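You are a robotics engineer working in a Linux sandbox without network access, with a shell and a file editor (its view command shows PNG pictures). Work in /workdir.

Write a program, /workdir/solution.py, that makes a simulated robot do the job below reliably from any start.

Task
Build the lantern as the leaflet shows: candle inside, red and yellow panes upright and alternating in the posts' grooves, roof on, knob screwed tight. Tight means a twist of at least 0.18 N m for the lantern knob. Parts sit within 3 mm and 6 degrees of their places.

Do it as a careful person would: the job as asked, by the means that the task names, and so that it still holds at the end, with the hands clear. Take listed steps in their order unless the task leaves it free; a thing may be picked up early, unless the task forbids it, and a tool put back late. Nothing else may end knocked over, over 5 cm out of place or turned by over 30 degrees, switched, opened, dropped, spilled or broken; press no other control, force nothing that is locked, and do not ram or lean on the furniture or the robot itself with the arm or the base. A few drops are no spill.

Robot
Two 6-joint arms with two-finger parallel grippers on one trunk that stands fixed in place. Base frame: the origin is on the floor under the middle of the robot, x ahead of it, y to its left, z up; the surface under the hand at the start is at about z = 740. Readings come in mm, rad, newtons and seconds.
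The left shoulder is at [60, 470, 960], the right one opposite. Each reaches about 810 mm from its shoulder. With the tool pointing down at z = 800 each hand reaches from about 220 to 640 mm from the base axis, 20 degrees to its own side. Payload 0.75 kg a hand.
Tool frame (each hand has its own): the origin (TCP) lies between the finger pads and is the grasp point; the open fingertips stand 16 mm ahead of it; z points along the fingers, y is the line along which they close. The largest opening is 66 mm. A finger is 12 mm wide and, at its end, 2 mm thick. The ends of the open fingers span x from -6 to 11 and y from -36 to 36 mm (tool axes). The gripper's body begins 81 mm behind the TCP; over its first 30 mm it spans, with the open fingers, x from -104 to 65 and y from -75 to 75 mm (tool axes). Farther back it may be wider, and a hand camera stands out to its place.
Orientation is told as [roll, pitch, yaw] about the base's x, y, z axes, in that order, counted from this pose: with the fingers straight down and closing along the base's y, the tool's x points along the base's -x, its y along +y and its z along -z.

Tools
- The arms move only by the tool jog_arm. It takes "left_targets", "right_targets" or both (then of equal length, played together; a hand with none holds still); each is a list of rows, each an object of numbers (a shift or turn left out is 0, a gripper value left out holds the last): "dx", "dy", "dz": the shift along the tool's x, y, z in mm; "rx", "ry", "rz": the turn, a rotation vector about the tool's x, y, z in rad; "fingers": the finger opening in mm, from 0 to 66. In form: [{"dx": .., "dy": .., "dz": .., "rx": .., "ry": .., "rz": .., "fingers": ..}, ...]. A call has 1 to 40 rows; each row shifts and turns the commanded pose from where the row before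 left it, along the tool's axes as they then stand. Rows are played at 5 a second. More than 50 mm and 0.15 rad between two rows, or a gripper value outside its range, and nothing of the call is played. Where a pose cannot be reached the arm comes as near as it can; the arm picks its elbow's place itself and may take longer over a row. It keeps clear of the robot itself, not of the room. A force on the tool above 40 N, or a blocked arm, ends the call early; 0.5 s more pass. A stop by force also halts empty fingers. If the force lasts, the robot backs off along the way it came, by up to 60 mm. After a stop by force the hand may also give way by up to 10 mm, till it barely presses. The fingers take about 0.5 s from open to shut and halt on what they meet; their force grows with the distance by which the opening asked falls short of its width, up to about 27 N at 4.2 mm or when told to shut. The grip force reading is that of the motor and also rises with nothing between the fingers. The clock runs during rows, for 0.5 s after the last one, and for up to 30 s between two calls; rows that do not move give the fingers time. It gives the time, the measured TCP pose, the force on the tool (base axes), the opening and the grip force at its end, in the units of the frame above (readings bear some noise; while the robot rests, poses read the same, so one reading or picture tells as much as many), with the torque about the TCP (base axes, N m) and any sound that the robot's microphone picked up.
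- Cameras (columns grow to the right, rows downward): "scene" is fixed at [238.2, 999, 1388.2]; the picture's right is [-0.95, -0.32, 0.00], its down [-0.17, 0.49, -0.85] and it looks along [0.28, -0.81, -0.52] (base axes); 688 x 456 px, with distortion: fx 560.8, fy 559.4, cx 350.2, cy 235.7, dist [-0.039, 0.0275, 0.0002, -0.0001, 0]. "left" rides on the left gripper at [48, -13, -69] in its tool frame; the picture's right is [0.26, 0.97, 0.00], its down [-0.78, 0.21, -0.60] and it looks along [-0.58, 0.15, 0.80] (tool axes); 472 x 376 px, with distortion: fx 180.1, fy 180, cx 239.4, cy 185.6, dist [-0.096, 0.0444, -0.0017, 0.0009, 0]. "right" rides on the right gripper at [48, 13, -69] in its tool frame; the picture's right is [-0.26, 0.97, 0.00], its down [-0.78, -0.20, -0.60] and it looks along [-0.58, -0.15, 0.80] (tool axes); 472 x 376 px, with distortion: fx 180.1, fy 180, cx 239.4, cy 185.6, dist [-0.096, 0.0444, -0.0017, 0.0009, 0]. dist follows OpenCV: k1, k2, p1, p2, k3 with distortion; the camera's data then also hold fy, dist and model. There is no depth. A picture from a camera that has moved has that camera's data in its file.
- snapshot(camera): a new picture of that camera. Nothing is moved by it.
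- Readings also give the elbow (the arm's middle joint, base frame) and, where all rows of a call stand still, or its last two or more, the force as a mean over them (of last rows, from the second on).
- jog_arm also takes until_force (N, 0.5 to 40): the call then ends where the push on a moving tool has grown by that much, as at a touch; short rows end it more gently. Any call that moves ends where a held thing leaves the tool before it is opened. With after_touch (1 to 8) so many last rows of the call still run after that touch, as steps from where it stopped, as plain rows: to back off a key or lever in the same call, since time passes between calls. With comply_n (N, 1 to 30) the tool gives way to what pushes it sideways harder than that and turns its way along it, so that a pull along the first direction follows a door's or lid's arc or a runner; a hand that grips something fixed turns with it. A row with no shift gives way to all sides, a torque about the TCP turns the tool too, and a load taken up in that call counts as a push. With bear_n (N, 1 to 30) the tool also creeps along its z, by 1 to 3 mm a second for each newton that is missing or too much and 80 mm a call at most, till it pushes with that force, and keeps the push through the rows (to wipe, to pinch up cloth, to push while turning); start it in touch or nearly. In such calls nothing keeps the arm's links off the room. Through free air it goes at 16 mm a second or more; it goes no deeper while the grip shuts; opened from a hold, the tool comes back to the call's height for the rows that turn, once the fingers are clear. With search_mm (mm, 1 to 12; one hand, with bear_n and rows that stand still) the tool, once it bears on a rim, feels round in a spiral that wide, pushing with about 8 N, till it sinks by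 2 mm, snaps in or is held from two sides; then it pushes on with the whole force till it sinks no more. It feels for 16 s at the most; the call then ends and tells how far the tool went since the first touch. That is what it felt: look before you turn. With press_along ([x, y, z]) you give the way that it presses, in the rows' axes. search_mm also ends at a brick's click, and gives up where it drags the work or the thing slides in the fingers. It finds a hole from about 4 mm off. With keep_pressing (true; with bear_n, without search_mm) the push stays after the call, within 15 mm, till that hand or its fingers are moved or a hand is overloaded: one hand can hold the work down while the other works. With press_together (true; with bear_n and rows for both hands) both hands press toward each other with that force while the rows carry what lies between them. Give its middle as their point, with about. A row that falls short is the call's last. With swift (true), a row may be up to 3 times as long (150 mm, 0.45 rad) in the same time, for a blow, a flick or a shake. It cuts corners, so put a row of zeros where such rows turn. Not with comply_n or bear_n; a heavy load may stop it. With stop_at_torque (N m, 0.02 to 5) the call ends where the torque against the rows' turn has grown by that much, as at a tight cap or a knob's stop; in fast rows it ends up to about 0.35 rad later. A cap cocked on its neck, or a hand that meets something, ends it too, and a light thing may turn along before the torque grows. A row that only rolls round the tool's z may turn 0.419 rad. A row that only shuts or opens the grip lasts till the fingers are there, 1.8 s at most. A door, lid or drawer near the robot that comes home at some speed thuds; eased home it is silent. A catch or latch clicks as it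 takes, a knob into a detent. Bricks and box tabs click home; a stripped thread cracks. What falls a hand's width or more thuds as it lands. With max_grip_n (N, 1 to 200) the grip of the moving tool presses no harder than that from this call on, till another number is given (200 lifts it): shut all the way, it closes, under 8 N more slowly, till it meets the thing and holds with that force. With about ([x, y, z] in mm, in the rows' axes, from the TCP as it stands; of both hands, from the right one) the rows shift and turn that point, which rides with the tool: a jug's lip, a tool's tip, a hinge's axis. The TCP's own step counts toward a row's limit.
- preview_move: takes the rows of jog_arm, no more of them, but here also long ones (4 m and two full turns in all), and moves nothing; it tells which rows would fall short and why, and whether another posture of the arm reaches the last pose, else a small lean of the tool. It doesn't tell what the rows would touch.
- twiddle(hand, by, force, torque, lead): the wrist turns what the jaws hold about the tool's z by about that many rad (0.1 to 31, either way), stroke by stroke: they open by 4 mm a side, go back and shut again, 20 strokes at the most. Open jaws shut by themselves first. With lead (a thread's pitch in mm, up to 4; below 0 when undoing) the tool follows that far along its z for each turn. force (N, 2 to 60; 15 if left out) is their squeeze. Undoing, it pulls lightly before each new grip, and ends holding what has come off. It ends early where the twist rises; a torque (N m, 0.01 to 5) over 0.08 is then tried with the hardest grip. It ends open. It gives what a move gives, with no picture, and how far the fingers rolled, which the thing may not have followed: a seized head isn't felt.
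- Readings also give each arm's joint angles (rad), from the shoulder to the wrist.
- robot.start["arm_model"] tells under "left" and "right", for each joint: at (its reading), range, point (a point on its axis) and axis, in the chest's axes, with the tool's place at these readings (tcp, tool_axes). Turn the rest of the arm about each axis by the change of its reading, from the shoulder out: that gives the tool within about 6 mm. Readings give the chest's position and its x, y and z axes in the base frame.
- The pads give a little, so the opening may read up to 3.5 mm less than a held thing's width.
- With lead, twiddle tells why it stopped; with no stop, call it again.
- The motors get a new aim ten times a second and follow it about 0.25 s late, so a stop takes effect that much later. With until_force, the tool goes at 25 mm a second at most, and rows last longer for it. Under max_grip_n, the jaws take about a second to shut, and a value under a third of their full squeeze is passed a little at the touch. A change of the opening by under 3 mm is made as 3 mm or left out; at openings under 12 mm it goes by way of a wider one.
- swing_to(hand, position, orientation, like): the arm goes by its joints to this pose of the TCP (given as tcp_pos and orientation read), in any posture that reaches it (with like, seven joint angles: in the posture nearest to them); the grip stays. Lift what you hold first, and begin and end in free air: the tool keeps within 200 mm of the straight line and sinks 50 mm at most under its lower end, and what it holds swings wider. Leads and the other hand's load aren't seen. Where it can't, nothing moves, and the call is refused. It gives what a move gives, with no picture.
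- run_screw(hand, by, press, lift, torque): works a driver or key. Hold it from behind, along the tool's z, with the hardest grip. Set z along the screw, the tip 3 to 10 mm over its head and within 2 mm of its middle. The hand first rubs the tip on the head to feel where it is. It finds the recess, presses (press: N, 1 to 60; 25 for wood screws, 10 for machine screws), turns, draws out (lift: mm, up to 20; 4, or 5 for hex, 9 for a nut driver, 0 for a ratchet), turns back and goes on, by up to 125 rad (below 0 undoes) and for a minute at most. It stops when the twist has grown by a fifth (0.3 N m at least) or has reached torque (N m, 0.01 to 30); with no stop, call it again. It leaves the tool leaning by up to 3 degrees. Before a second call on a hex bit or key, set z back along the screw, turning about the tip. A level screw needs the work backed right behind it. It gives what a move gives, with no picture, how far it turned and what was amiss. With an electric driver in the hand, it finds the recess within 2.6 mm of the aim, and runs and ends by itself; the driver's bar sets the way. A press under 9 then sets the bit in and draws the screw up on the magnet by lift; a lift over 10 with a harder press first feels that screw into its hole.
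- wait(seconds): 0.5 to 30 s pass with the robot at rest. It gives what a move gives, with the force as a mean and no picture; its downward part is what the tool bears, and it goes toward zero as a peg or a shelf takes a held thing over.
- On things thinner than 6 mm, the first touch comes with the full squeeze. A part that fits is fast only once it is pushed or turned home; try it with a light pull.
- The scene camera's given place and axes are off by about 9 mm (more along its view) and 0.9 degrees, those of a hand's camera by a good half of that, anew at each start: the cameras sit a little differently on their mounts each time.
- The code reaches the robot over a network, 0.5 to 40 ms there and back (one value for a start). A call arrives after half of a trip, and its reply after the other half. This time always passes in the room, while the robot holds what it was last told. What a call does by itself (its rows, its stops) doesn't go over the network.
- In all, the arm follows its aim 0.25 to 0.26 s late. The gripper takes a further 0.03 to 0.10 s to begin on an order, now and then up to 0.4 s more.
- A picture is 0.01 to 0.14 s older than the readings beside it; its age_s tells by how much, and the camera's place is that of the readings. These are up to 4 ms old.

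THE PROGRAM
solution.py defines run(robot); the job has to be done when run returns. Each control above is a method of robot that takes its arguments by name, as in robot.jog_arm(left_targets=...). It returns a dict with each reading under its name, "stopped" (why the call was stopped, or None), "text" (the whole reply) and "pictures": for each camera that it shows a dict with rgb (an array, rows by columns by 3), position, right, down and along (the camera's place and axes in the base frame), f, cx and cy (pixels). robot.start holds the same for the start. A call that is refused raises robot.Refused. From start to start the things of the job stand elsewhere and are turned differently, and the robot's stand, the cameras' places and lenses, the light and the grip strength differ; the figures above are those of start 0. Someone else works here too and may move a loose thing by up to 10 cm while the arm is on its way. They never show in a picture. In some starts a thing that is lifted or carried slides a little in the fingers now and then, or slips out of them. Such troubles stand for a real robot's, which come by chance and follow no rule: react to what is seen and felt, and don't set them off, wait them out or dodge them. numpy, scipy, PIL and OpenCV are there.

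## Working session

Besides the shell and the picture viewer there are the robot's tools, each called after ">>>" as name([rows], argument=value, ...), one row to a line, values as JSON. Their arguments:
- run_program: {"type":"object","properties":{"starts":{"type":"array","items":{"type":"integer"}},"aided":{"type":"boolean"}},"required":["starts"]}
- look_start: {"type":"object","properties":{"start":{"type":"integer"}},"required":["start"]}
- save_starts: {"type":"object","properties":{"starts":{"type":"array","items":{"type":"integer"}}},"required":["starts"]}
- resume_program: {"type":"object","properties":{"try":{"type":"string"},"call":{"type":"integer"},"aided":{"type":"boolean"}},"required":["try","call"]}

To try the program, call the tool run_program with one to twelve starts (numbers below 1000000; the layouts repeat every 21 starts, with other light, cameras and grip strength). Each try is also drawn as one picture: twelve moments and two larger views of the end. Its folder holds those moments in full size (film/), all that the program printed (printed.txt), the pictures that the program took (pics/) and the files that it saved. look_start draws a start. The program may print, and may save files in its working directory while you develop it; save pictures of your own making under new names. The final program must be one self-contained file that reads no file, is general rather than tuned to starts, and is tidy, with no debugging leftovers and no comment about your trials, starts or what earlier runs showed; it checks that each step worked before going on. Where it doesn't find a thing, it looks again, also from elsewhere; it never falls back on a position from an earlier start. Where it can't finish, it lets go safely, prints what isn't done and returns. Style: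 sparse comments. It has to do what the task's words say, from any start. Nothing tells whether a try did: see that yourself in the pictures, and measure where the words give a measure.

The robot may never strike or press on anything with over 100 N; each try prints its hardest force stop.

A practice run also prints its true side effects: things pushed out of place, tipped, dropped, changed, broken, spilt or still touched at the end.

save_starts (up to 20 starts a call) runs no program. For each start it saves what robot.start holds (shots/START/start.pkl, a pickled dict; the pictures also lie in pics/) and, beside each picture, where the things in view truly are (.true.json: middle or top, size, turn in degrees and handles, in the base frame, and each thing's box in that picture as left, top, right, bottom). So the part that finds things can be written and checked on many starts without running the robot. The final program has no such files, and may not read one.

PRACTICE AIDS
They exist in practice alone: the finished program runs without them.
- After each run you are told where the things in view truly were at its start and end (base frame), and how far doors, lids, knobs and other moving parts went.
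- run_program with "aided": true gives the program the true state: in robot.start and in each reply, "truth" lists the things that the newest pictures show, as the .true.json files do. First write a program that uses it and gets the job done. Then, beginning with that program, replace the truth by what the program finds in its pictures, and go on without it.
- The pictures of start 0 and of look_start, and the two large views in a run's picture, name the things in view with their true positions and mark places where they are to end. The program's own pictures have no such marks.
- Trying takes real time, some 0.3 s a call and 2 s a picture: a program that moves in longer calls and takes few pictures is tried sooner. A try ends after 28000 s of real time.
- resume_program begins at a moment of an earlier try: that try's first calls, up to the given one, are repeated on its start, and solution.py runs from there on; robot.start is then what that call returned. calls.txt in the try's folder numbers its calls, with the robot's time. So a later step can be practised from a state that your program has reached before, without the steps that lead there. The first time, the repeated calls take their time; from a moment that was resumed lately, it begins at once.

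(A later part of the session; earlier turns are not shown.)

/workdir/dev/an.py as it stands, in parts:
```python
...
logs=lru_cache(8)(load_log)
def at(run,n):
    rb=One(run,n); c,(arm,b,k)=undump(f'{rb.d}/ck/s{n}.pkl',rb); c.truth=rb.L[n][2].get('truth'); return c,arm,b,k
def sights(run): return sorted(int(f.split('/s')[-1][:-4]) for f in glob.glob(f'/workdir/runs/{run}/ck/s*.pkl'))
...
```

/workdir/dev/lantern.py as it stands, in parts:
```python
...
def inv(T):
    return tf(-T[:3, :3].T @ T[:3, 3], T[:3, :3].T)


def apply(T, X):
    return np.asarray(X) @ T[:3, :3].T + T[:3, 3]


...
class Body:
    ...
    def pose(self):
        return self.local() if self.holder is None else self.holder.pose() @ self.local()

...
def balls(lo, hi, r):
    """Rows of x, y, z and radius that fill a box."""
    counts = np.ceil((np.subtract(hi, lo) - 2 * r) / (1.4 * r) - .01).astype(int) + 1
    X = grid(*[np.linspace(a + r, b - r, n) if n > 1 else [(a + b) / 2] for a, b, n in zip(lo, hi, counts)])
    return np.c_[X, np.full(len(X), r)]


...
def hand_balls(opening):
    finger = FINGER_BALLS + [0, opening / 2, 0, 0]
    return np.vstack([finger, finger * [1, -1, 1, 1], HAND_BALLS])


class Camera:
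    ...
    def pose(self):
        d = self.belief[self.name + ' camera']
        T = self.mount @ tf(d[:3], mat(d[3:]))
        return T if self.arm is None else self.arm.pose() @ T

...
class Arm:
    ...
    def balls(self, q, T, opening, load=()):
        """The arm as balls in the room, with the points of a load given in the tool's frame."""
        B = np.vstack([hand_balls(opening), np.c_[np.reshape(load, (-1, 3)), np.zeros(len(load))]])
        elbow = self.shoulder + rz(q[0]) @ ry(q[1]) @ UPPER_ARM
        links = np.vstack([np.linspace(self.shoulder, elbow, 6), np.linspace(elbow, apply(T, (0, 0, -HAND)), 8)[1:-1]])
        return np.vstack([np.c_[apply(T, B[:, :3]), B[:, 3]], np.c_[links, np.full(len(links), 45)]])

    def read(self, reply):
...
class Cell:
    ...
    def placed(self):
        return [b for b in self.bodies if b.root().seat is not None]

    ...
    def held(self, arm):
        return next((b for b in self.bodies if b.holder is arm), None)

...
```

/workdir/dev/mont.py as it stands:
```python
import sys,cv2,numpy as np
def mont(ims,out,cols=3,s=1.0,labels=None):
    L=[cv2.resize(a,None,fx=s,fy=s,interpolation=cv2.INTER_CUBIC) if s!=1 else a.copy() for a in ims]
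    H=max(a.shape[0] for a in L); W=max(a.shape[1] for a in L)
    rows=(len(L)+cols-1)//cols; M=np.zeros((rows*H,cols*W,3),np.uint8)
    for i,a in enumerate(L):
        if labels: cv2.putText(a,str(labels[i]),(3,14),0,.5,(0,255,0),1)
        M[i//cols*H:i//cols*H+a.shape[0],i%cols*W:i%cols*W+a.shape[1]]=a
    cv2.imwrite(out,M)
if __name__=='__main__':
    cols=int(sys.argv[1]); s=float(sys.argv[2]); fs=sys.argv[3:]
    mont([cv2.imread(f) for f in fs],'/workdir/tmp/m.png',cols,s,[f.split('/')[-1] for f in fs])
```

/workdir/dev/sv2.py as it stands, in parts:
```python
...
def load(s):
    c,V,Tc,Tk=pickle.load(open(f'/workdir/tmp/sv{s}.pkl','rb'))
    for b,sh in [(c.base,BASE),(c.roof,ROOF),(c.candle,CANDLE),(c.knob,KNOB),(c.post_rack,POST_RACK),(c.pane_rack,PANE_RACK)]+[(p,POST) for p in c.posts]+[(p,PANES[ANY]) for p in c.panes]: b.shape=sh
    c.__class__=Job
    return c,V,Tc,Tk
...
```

```bash
cd /workdir && python3 - <<'EOF'
import pickle,numpy as np
np.set_printoptions(precision=3,suppress=True,linewidth=200)
L=pickle.load(open('runs/026_start0/log.pkl','rb'))
for n in (114,116,117,118,122,124,125,126,136,137,138):
    c,k,r=L[n]; R=np.array([[x['dx'],x['dy'],x['dz']] for x in k['left_targets']]); print(n,len(R),R.sum(0).round(1),r['left_tcp_pos'],np.array(r['left_joint angles'])[[0,1,3,4,5,6]],r['left_wrist_force'],r['left_moment'])
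EOF
python3 dev/ins.py 026_start2 490 580;  python3 dev/ins.py 026_start3 660 760
```

```text
114 9 [102.5 -75.6  56.9] [536.3, 125.4, 909.9] [ 0.644  0.951  0.541 -0.054  1.6    1.524] [-12.9, 11.3, -2.6] [0.04, -0.09, -0.1]
116 5 [1.4 0.3 1.1] [536.0, 124.8, 894.6] [ 0.644  0.944  0.606 -0.051  1.539  1.527] [17.3, -12.3, 0.8] [0.11, -0.01, -0.12]
117 7 [-0.2  2.  19.5] [536.1, 124.9, 888.6] [ 0.644  0.944  0.625 -0.051  1.522  1.527] [0.1, 0.1, 1.2] [0.02, 0.16, 0.1]
118 6 [ -0.7  -2.3 -21. ] [536.0, 124.6, 909.7] [ 0.644  0.946  0.553 -0.051  1.588  1.527] [-14.6, 11.8, -2.8] [-0.07, -0.04, 0.02]
122 9 [101.7 -77.4  55.6] [536.0, 125.5, 912.0] [ 0.646  0.953  0.531 -0.054  1.609  1.515] [-13.9, 11.6, -2.7] [-0.08, -0.05, -0.1]
124 5 [-4.   1.1  0.7] [536.8, 125.9, 898.1] [ 0.642  0.958  0.567 -0.049  1.574  1.506] [14.2, -11.1, -0.8] [0.06, 0.01, 0.13]
125 7 [ 1.7 -0.3 10.5] [536.7, 125.8, 891.8] [ 0.642  0.948  0.607 -0.049  1.538  1.51 ] [15.3, -12.1, 3.0] [0.25, 0.25, -0.1]
126 6 [ -0.6  -0.6 -11.6] [537.8, 125.7, 912.2] [ 0.642  0.965  0.508 -0.051  1.621  1.51 ] [-14.7, 10.6, -2.4] [-0.13, -0.04, 0.03]
136 6 [-1.7  0.4  3. ] [536.0, 123.5, 906.0] [ 0.648  0.948  0.562 -0.054  1.578  1.515] [6.3, -4.6, 0.7] [0.1, 0.06, 0.03]
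137 10 [ 2.3  0.4 13.6] [535.5, 124.1, 891.1] [ 0.648  0.941  0.627 -0.056  1.524  1.515] [13.7, -10.4, 4.5] [0.33, 0.24, 0.14]
138 6 [ -0.7  -1.4 -17.4] [535.6, 122.7, 912.9] [ 0.648  0.958  0.517 -0.051  1.613  1.515] [-2.6, 1.6, 0.0] [0.11, 0.01, 0.08]
fetch pane 1 2.3 r-25 [297.  64. 769.]
   insp inhand=[ 1.9 -0.7  0.8 -0.5 -0.9 -0.6] fit=0.58/83
   over  n=229 [ -1.4 -0.1 120.1] Fz=2.4 | true rad=0.3 tan=-3.8 z=117 yaw=0 tilt=1
   over  n=231 [ -0. 1.6 115.2] Fz=2.5 | true rad=-1.9 tan=-1.4 z=112 yaw=0 tilt=1
   over  n=233 [ 0.6 0.7 114. ] Fz=2.4 | true rad=-1.9 tan=-1.4 z=111 yaw=0 tilt=1
   tried n=234 [ 1.2 1.1 103.1] Fz=2.1 | true rad=-1.4 tan=-0.5 z=99 yaw=-1 tilt=1
   tried n=235 [ 0.6 -0.3 96.3] Fz=0.8 | true rad=-0.6 tan=-1.0 z=93 yaw=0 tilt=1
   home  n=236 [-2.1 2.1 3.5] Fz=11.4 | true rad=-0.6 tan=-1.0 z=0 yaw=0 tilt=1
   home  n=237 [-3.1 3.3 3.3] Fz=16.3 | true rad=-1.9 tan=-1.4 z=0 yaw=0 tilt=1
fetch pane 1 2.3 r-25 [297.  65. 769.]
   insp inhand=[ 3.4 -0.7  0.6 -0.5 -2.  -0.5] fit=0.94/83
   over  n=245 [ -0.9 -0.1 115.2] Fz=2.1 | true rad=-0.2 tan=-2.4 z=112 yaw=0 tilt=1
   tried n=246 [ -1. -1. 102.5] Fz=1.0 | true rad=0.3 tan=-1.5 z=99 yaw=0 tilt=1
   tried n=247 [-0.8 -1.4 95.7] Fz=1.3 | true rad=1.2 tan=-2.0 z=92 yaw=0 tilt=1
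   home  n=248 [-2.5 1.5 3.5] Fz=13.8 | true rad=-0.6 tan=-1.0 z=0 yaw=0 tilt=1
   home  n=249 [-4. 3.6 3.8] Fz=16.4 | true rad=-1.1 tan=-1.9 z=1 yaw=0 tilt=2
fetch pane 1 2.3 r-25 [297.  65. 769.]
   insp inhand=[ 5.5 -0.7  0.7 -0.5 -3.  -0.5] fit=0.56/82
   over  n=257 [ -0.4 1.9 121.9] Fz=3.0 | true rad=-1.9 tan=-1.4 z=118 yaw=0 tilt=1
   over  n=259 [ 1.1 1.2 114.9] Fz=1.8 | true rad=-0.9 tan=0.3 z=111 yaw=0 tilt=1
   over  n=261 [ -0.2 0.7 118.5] Fz=1.7 | true rad=-0.6 tan=-1.0 z=115 yaw=0 tilt=1
   tried n=262 [ -0.2 0.8 105.7] Fz=1.3 | true rad=-0.6 tan=-1.0 z=102 yaw=0 tilt=1
   tried n=263 [ 0. -0.1 98.4] Fz=3.4 | true rad=-0.1 tan=-0.2 z=94 yaw=0 tilt=1
   home  n=264 [-1.6 2.1 3.6] Fz=13.6 | true rad=-1.4 tan=-0.5 z=0 yaw=-1 tilt=1
   home  n=265 [-2.8 3.7 3.7] Fz=17.3 | true rad=-1.9 tan=-1.4 z=0 yaw=-1 tilt=1
fetch pane 4 2.3 l-38 [461. 132. 769.]
   insp inhand=[ 2.8  0.5 -0.2  0.3 -1.4  0.2] fit=0.82/74
   tried n=318 [ 0.8 -0.7 104.9] Fz=1.7 | true rad=-0.7 tan=-1.1 z=102 yaw=1 tilt=1
   tried n=319 [ 1.7 -0.3 100.5] Fz=2.3 | true rad=-0.7 tan=-1.1 z=98 yaw=0 tilt=1
   home  n=320 [-5.1 4.5 12.9] Fz=15.4 | true rad=1.9 tan=3.3 z=10 yaw=1 tilt=2
fetch pane 4 2.3 l-38 [461. 132. 769.]
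   insp inhand=[ 5.7  0.6 -0.4  0.3 -2.9  0.4] fit=0.88/72
   over  n=328 [ 1.6 -0.3 120.2] Fz=4.3 | true rad=-0.7 tan=-1.1 z=117 yaw=0 tilt=2
   over  n=330 [ -0.4 0. 119.7] Fz=2.9 | true rad=-0.1 tan=0.8 z=117 yaw=0 tilt=1
   tried n=331 [ 0.2 -0.3 106.1] Fz=2.6 | true rad=-0.4 tan=-0.2 z=103 yaw=0 tilt=1
   tried n=332 [ 0.3 -0.4 100.5] Fz=3.5 | true rad=-0.4 tan=-0.2 z=98 yaw=0 tilt=1
   home  n=333 [-4.7 3.7 16.5] Fz=19.8 | true rad=1.6 tan=2.4 z=14 yaw=-1 tilt=1
fetch pane 4 2.3 l-38 [461. 132. 769.]
   insp inhand=[ 7.6  0.5 -0.4  0.2 -4.2  0.4] fit=0.95/71
   over  n=341 [ -0.6 0.5 118.3] Fz=3.4 | true rad=-0.1 tan=0.8 z=116 yaw=0 tilt=1
   tried n=342 [ -1.3 -1.9 105.6] Fz=2.9 | true rad=-1.0 tan=1.1 z=103 yaw=0 tilt=1
   tried n=343 [ 1. -1.6 97.9] Fz=3.2 | true rad=-1.6 tan=-0.8 z=95 yaw=0 tilt=1
   home  n=344 [-4.7 4.5 12.2] Fz=14.1 | true rad=1.9 tan=3.3 z=10 yaw=1 tilt=1
fetch pane 4 2.3 l-38 [461. 132. 769.]
   insp inhand=[10.6  0.5 -0.1  0.2 -5.9  0.5] fit=0.87/71
   over  n=352 [ -1.2 -0.7 119. ] Fz=2.5 | true rad=-0.7 tan=2.0 z=116 yaw=0 tilt=1
   over  n=354 [ 0.8 -0.2 118.1] Fz=3.2 | true rad=-0.4 tan=-0.2 z=115 yaw=0 tilt=1
   tried n=355 [ -1.4 -0.9 105.9] Fz=3.4 | true rad=-0.7 tan=2.0 z=103 yaw=0 tilt=1
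   tried n=356 [-0.7 -1.5 99. ] Fz=1.8 | true rad=-1.9 tan=1.4 z=96 yaw=0 tilt=1
   home  n=357 [-7.2 4. 16.7] Fz=19.4 | true rad=2.3 tan=4.3 z=14 yaw=-1 tilt=3
fetch pane 4 2.3 l-38 [462. 132. 769.]
   insp inhand=[15.1  0.8 -0.1  0.4 -8.6  0.6] fit=0.81/69
   over  n=364 [ -0.8 -0.9 116.9] Fz=2.5 | true rad=-1.9 tan=1.4 z=114 yaw=0 tilt=2
   tried n=365 [ -2.9 -0.7 112.5] Fz=7.4 | true rad=-1.6 tan=2.4 z=109 yaw=0 tilt=2
   insp inhand=[17.   0.5  0.1  0.2 -9.9  0.6] fit=0.69/68
   over  n=372 [ -0.9 -0.3 119.7] Fz=3.8 | true rad=-0.7 tan=2.0 z=116 yaw=0 tilt=1
   tried n=373 [ -0.3 -0.9 106.1] Fz=1.5 | true rad=-1.9 tan=1.4 z=103 yaw=0 tilt=1
   tried n=374 [ 0.8 0.3 99. ] Fz=2.9 | true rad=-0.1 tan=0.8 z=96 yaw=0 tilt=1
```

```bash
cd /workdir/dev && (timeout 100 python3 rp.py 026_start0; python3 rp.py 026_start4; python3 rp.py 026_start2 & python3 rp.py 026_start3; wait) 2>&1 | tail -3; cat > an9.py <<'EOF'
from an import *
def gaps(run,n):
    s=max(x for x in sights(run) if x<n); c,arm,b,k=at(run,s); d,L=logs(run)
    arm.read(L[n][2]); T=arm.pose(); held=c.held(arm); out=[]
    B=arm.balls(arm.q,T,arm.opening); H=hand_balls(arm.opening)
    for body in c.placed():
        if body is held: continue
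        P=body.pose()
        for so in body.shape.solids:
            g=((apply(inv(P),B[:len(H),:3])@so.normals.T)-so.offsets).max(1)-H[:,3]
            i=g.argmin(); out.append((round(g[i],1),body.name,H[i].round().tolist()))
    print(run,n,'rod top in tool',apply(inv(T),apply(c.base.pose(),(0,0,200))).round(1),sorted(out)[:3])
    return c,arm
if __name__=='__main__':
    for n in (117,125,137): gaps('026_start0',n)
    for n in (320,333,344): gaps('026_start3',n)
EOF
python3 an9.py
```

```text
026_start0 117 rod top in tool [  6.1  72.  -52.4] [(np.float64(25.3), 'base', [-18.0, 66.0, -90.0, 12.0]), (np.float64(40.7), 'candle', [3.0, 11.0, 9.0, 2.0]), (np.float64(50.8), 'candle', [8.0, 13.0, 2.0, 3.0])]
026_start0 125 rod top in tool [  8.1  71.9 -49.1] [(np.float64(28.5), 'base', [-18.0, 66.0, -90.0, 12.0]), (np.float64(41.3), 'candle', [3.0, 11.0, 9.0, 2.0]), (np.float64(50.7), 'candle', [8.0, 13.0, 2.0, 3.0])]
026_start0 137 rod top in tool [  5.9  71.5 -51. ] [(np.float64(26.9), 'base', [-18.0, 66.0, -90.0, 12.0]), (np.float64(40.3), 'candle', [3.0, 11.0, 9.0, 2.0]), (np.float64(50.6), 'candle', [8.0, 13.0, 2.0, 3.0])]
026_start3 320 rod top in tool [ 47.7 -63.5 -43.1] [(np.float64(-0.3), 'post 2', [-7.0, -11.0, -18.0, 7.0]), (np.float64(0.1), 'post 2', [-7.0, 11.0, -18.0, 7.0]), (np.float64(0.1), 'post 2', [-7.0, 11.0, -18.0, 7.0])]
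026_start3 333 rod top in tool [ 47.3 -63.3 -38. ] [(np.float64(2.6), 'post 2', [-7.0, -11.0, -18.0, 7.0]), (np.float64(2.6), 'post 2', [-7.0, -11.0, -18.0, 7.0]), (np.float64(2.9), 'post 2', [-7.0, 11.0, -18.0, 7.0])]
026_start3 344 rod top in tool [ 50.6 -64.6 -40.6] [(np.float64(-2.0), 'post 2', [-7.0, -11.0, -18.0, 7.0]), (np.float64(0.5), 'post 2', [-7.0, 11.0, -18.0, 7.0]), (np.float64(0.5), 'post 2', [-7.0, 11.0, -18.0, 7.0])]
```

```bash
cd /workdir && python3 - <<'EOF'
import pickle,numpy as np
for run,a in (('026_start1',538),('026_start5',557)):
    L=pickle.load(open(f'runs/{run}/log.pkl','rb')); print(run)
    for n in range(a,len(L)):
        c,k,r=L[n]
        if c=='snapshot': continue
        t={x['name'].split()[-1]:x for x in r['truth']}; R=k.get('left_targets',[])
        print(n,f"rz={sum(x.get('rz',0) for x in R):.2f} q6={r['left_joint angles'][6]:.3f} w={r['left_grip_width']} Fz={r['left_wrist_force'][2]} Mz={r['left_moment'][2]}",*[f"{m}:{t[m]['yaw']:.0f}"+(f"/{t[m]['centre'][2]:.0f}" if m=='knob' else '') for m in ('knob','roof','base') if m in t])
EOF
```

```text
026_start1
538 rz=-0.01 q6=2.651 w=42.4 Fz=-3.2 Mz=0.02 knob:-112/948 roof:81 base:-159
539 rz=0.00 q6=2.651 w=27.7 Fz=0.3 Mz=-0.02 knob:-112/948 roof:81 base:-159
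540 rz=-0.00 q6=2.656 w=27.7 Fz=8.4 Mz=-0.08 knob:-112/948 roof:81 base:-159
541 rz=5.36 q6=2.061 w=27.8 Fz=3.8 Mz=-0.25 knob:-144/948 roof:81 base:-159
542 rz=0.00 q6=2.061 w=27.8 Fz=1.5 Mz=-0.03 knob:-144/948 roof:81 base:-159
543 rz=0.00 q6=2.061 w=41.9 Fz=-0.6 Mz=0.01 knob:-144/948 roof:81 base:-159
544 rz=1.94 q6=0.127 w=41.9 Fz=0.4 Mz=0.11 knob:-144/948 roof:81 base:-159
545 rz=0.12 q6=0.005 w=41.9 Fz=-0.2 Mz=0.07 knob:-144/948 roof:81 base:-159
547 rz=0.00 q6=0.002 w=27.6 Fz=-0.1 Mz=-0.03 knob:-144/948 roof:81 base:-159
548 rz=-0.01 q6=0.002 w=27.6 Fz=5.3 Mz=-0.15 knob:-144/948 roof:81 base:-159
549 rz=0.04 q6=-0.023 w=27.6 Fz=6.3 Mz=0.25 knob:-144/948 roof:81 base:-159
550 rz=0.04 q6=-0.063 w=27.2 Fz=6.3 Mz=0.32 knob:-144/948 roof:81 base:-159
551 rz=0.04 q6=-0.103 w=27.2 Fz=7.7 Mz=0.29 knob:-147/948 roof:81 base:-159
552 rz=0.04 q6=-0.145 w=27.2 Fz=11.1 Mz=0.36 knob:-149/948 roof:81 base:-159
553 rz=0.04 q6=-0.188 w=27.6 Fz=10.0 Mz=0.2 knob:-150/948 roof:81 base:-159
554 rz=0.04 q6=-0.218 w=27.6 Fz=7.7 Mz=0.3 knob:-150/948 roof:81 base:-159
555 rz=0.04 q6=-0.257 w=27.6 Fz=4.9 Mz=0.39 knob:-151/948 roof:81 base:-159
556 rz=0.04 q6=-0.295 w=27.6 Fz=7.3 Mz=0.39 knob:-152/948 roof:81 base:-159
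557 rz=0.00 q6=-0.312 w=41.5 Fz=2.5 Mz=0.01 knob:-152/948 roof:81 base:-159
558 rz=-0.01 q6=-0.312 w=41.5 Fz=-4.3 Mz=-0.06 knob:-152/948 roof:81 base:-159
559 rz=-0.92 q6=-0.216 w=41.5 Fz=3.5 Mz=-0.08 knob:-152/948 roof:81 base:-159
026_start5
557 rz=-0.00 q6=2.648 w=41.9 Fz=-5.5 Mz=0.1 knob:76/948 roof:71 base:-170
558 rz=0.00 q6=2.648 w=27.3 Fz=-0.4 Mz=0.0 knob:76/948 roof:71 base:-170
559 rz=-0.00 q6=2.648 w=27.8 Fz=6.9 Mz=0.01 knob:76/948 roof:71 base:-170
560 rz=5.35 q6=1.929 w=27.8 Fz=0.5 Mz=-0.3 knob:50/948 roof:71 base:-170
561 rz=0.00 q6=1.930 w=27.5 Fz=-0.2 Mz=-0.04 knob:50/948 roof:71 base:-170
562 rz=0.00 q6=1.930 w=41.6 Fz=1.9 Mz=-0.06 knob:50/948 roof:71 base:-170
563 rz=1.81 q6=0.131 w=41.6 Fz=-0.3 Mz=0.05 knob:50/948 roof:71 base:-170
564 rz=0.12 q6=0.007 w=41.6 Fz=-0.7 Mz=0.14 knob:50/948 roof:71 base:-170
566 rz=0.00 q6=0.002 w=27.8 Fz=1.3 Mz=0.16 knob:50/948 roof:71 base:-170
567 rz=-0.00 q6=0.002 w=27.8 Fz=13.2 Mz=-0.11 knob:50/948 roof:71 base:-170
568 rz=0.04 q6=-0.031 w=27.8 Fz=7.7 Mz=0.19 knob:50/948 roof:71 base:-170
569 rz=0.04 q6=-0.068 w=27.8 Fz=7.7 Mz=0.21 knob:50/948 roof:71 base:-170
570 rz=0.04 q6=-0.105 w=27.8 Fz=7.7 Mz=0.29 knob:50/948 roof:71 base:-170
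571 rz=0.04 q6=-0.145 w=27.5 Fz=6.0 Mz=0.35 knob:50/948 roof:71 base:-170
572 rz=0.04 q6=-0.187 w=27.3 Fz=7.9 Mz=0.29 knob:50/948 roof:71 base:-170
573 rz=0.04 q6=-0.222 w=27.8 Fz=6.9 Mz=0.29 knob:50/948 roof:71 base:-170
574 rz=0.04 q6=-0.265 w=27.8 Fz=7.7 Mz=0.24 knob:50/948 roof:71 base:-170
575 rz=0.04 q6=-0.305 w=27.8 Fz=3.7 Mz=0.25 knob:50/948 roof:71 base:-170
576 rz=0.04 q6=-0.347 w=27.8 Fz=9.5 Mz=0.14 knob:50/948 roof:71 base:-170
577 rz=0.04 q6=-0.393 w=27.5 Fz=11.0 Mz=0.15 knob:50/948 roof:71 base:-170
578 rz=0.04 q6=-0.424 w=27.5 Fz=4.8 Mz=0.26 knob:50/948 roof:71 base:-170
579 rz=0.04 q6=-0.463 w=27.5 Fz=5.8 Mz=0.34 knob:50/948 roof:71 base:-170
580 rz=0.04 q6=-0.501 w=27.8 Fz=6.6 Mz=0.42 knob:49/948 roof:71 base:-170
581 rz=0.04 q6=-0.538 w=27.8 Fz=4.6 Mz=0.41 knob:49/948 roof:71 base:-170
582 rz=0.00 q6=-0.538 w=41.6 Fz=-1.3 Mz=0.0 knob:49/948 roof:71 base:-170
583 rz=-0.02 q6=-0.539 w=41.6 Fz=-4.6 Mz=-0.07 knob:49/948 roof:71 base:-170
584 rz=-1.37 q6=-0.190 w=41.6 Fz=3.9 Mz=-0.13 knob:49/948 roof:71 base:-170
```

```bash
cd /workdir && for r in 019 020 021; do echo == $r; tail -n 32 runs/${r}_start19/printed.txt | cut -c1-190 | head -32; done | head -90
```

```text
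== 019
   over (0, 0) t=650 tip=[ 0.4 -1.9 61.9] rot=[-0.6 -0.  -0.4] Fz=0.4 inhand=[ 0.4 -0.2  0.3  0.2 -0.8  0.3] fit=0.75/129
   over (0, 0) t=653 tip=[ 0.4 -0.3 66.2] rot=[ 0.  -0.1  0.1] Fz=1.2 inhand=[ 0.4 -0.2  0.3  0.2 -0.8  0.3] fit=0.71/129
   tried    t=655 tip=[ 0.2  0.3 54.7] rot=[ 0.1 -0.1  0.1] Fz=1.5
   home     t=657 tip=[-0.9 -0.6 -1.4] rot=[0.3 0.1 0.4] Fz=8.2
roof [ 0.97  0.48 -1.51  0.01 -0.01 -0.01] 0.8877607305164661
CKPT roofed call 11
fetch knob 6.5 r-110>l0 [466. 170. 930.]
   shut t=680 err=[-0.1 -2.1  1.7] w=27.7 g=30.1
   shut t=698 err=[-0.4  0.6  0.2] w=27.7 g=30.2
   over     t=707 tip=[-1.9 -0.4 28. ] rot=[ 0.4  0.3 -0.1] Fz=-3.6 inhand=[ 0.7 -0.1 -0.8 -0.7  0.7  0.4] fit=0.82/63
CKPT knob call 36
== 020
   h20      t=709 tip=[-1.2  0.6 19.5] rot=[0.1 0.1 0.4] Fz=3.6
   h17      t=710 tip=[-0.9  0.6 18.9] rot=[0.1 0.  0. ] Fz=1.8
   h13      t=711 tip=[-0.5  0.7 16.3] rot=[ 0.2  0.2 -0.1] Fz=6.6
   h10      t=713 tip=[-0.3 -0.1 16. ] rot=[ 0.5  0.1 -0.1] Fz=14.5
   h7       t=714 tip=[-0.3  0.  16.1] rot=[ 0.9  0.  -0.1] Fz=16.2
   h4       t=716 tip=[-0.3 -0.  15.5] rot=[ 1.2 -0.  -0.1] Fz=14.1
   over     t=716 tip=[-2.9  0.  11.7] rot=[1.2 0.3 0.1] Fz=14.1 inhand=[-1.7  0.1 -4.8 -0.7  1.   0.7] fit=0.89/55
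[-0.65  0.51  1.16  0.    1.43  1.42]
   STOP 8 twiddle the arm has no room for the strokes
fingers rolled: 0.82 | strokes: 4 | stopped: the arm has no room for the strokes [463.4, 168.4, 967.7] [-0.11, 0.0, 0.03] 25.2 746.9 [-0.64  0.53  1.12  0.01  1.49  3.06]
   STOP 10 twiddle the arm has no room for the strokes
fingers rolled: 0.052 | strokes: 3 | stopped: the arm has no room for the strokes [464.3, 167.3, 965.1] [0.02, 0.05, 0.13] 28.0 779.6 [-0.65  0.53  1.13  0.02  1.47  2.97]
fingers rolled: 0.052 | strokes: 3 [464.3, 168.1, 948.7] [-0.14, -0.05, 0.05] 65.8 846.3 [-0.66  0.55  1.14  0.04  1.45  3.05]
== 021
   over     t=718 tip=[ 1.8 -0.3 13.2] rot=[-0.   0.9  0.6] Fz=1.6 inhand=[ 0.4  0.  -0.5 -0.1  1.2  0.2] fit=0.90/62
   touch    t=720 tip=[ 0.7 -0.3 11.8] rot=[-0.1  0.  -0.1] Fz=6.6
turn     t=722 knob=[ 0.1  0.5 11.1] q6=-1.32 off=6 F=[-3.2, 2.9, 1.8] Mz=0.1 w=27.4 fit=0.90 baseyaw=91.1
turn     t=724 knob=[ 0.   0.9 10.4] q6=0.04 off=0 F=[-1.7, 2.0, 2.4] Mz=0.13 w=27.4 fit=0.90 baseyaw=91.1
turn     t=726 knob=[-0.1 -0.4 10.2] q6=1.39 off=4 F=[1.9, -1.8, 3.3] Mz=0.06 w=27.4 fit=0.90 baseyaw=91.1
turn     t=728 knob=[-0.5 -0.5  9.2] q6=2.73 off=5 F=[-3.4, 2.9, -0.5] Mz=0.12 w=27.4 fit=0.90 baseyaw=91.1
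seen     t=728 knob=[-0.3 -0.4  9.3] q6=2.73 off=5 F=[-3.4, 2.9, -0.5] Mz=0.12 w=27.4 fit=0.87 baseyaw=90.8
pull     t=730 knob=[-1.4 -0.7 14.7] q6=2.74 off=-6 F=[-1.0, 0.6, -4.8] Mz=-0.06 w=27.4 fit=0.87 baseyaw=90.8
back     t=737 knob=[-0.   0.   5.5] q6=-2.68 off=-20 F=[-5.9, 4.7, -1.6] Mz=-0.07 w=40.6 fit=0.83 baseyaw=90.9
turned   t=750 knob=[-0.7  0.3  5.4] q6=2.71 off=-0 F=[7.8, -5.2, 3.4] Mz=0.11 w=27.4 fit=0.83 baseyaw=90.9
back     t=755 knob=[-0.   0.1  4.5] q6=-2.68 off=-19 F=[0.1, 0.9, 0.9] Mz=-0.08 w=39.5 fit=0.76 baseyaw=90.9
turned   t=770 knob=[0.1 0.3 3.7] q6=2.72 off=2 F=[2.4, -1.3, 1.2] Mz=0.11 w=27.7 fit=0.76 baseyaw=90.9
back     t=775 knob=[-0.   0.   3.7] q6=-2.69 off=-10 F=[-2.9, 2.7, -0.8] Mz=-0.12 w=39.5 fit=0.73 baseyaw=91.4
turned   t=787 knob=[-1.   0.8  2.7] q6=2.70 off=8 F=[5.4, -3.8, 3.1] Mz=0.11 w=27.4 fit=0.73 baseyaw=91.4
back     t=792 knob=[-0.   0.   2.9] q6=-2.68 off=-23 F=[2.7, -1.6, 1.6] Mz=-0.08 w=40.3 fit=0.83 baseyaw=91.5
turned   t=806 knob=[-0.1  0.8  2.1] q6=2.71 off=6 F=[0.3, -0.4, -2.0] Mz=0.13 w=27.7 fit=0.83 baseyaw=91.5
back     t=810 knob=[-0.   0.   2.2] q6=-2.68 off=-18 F=[-1.2, -0.1, 1.3] Mz=-0.08 w=39.5 fit=0.78 baseyaw=91.5
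turned   t=824 knob=[-0.6  0.6  1.9] q6=2.71 off=4 F=[1.1, -1.5, -0.9] Mz=0.17 w=28.0 fit=0.78 baseyaw=91.5
back     t=829 knob=[-0.   0.1  1.2] q6=-2.68 off=-19 F=[4.1, -3.8, 1.4] Mz=-0.09 w=39.8 fit=0.78 baseyaw=91.5
turned   t=841 knob=[-1.1  0.8  0.2] q6=2.70 off=2 F=[5.4, -5.9, 4.2] Mz=0.1 w=27.7 fit=0.78 baseyaw=91.5
back     t=846 knob=[-0.   0.   0.3] q6=-2.68 off=-20 F=[-0.1, -0.3, -1.3] Mz=-0.1 w=39.8 fit=0.78 baseyaw=91.5
   STOP 92 jog_arm stopped in row 27 (left hand): the torque grew by the amount asked; the commanded pose is now the measured one
turned   t=860 knob=[-0.5  0.3 -0.6] q6=2.39 off=2 F=[4.6, -3.7, 1.3] Mz=-0.28 w=27.4 fit=0.78 baseyaw=91.5
['chest position: [-0.0, -0.0, 960.0]', 'chest axes: [[1.0, 0.0, 0.0], [0.0, 1.0, 0.0], [0.0, 0.0, 1.0]]', 'stopped in row 27 (left hand): the torque grew by the amount asked; the commanded 
CKPT snug call 92
nudge    t=862 knob=[-0.5  0.3 -0.6] q6=2.40 off=30 F=[4.5, -3.2, 1.7] Mz=0.32 w=27.4 fit=0.78 baseyaw=91.5
nudge    t=863 knob=[-0.5  0.3 -0.6] q6=2.44 off=35 F=[4.8, -4.7, 1.5] Mz=0.3 w=27.4 fit=0.78 baseyaw=91.5
nudge    t=864 knob=[-0.4  0.1 -0.6] q6=2.48 off=35 F=[6.0, -5.0, 4.4] Mz=0.33 w=27.4 fit=0.78 baseyaw=91.5
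nudge    t=865 knob=[-0.4  0.1 -0.6] q6=2.52 off=34 F=[3.8, -4.1, 2.3] Mz=0.34 w=27.4 fit=0.78 baseyaw=91.5
nudge    t=866 knob=[-0.3  0.1 -0.6] q6=2.55 off=38 F=[4.2, -5.2, 1.6] Mz=0.39 w=27.4 fit=0.78 baseyaw=91.5
open     t=867 knob=[-0.5 -0.1 -0.6] q6=2.56 off=26 F=[4.0, -3.8, 1.5] Mz=0.09 w=40.3 fit=0.78 baseyaw=91.5
end      t=867 knob=[-0.2 -0.   0.2] q6=2.56 off=26 F=[4.0, -3.8, 1.5] Mz=0.09 w=40.3 fit=0.77 baseyaw=91.5
```

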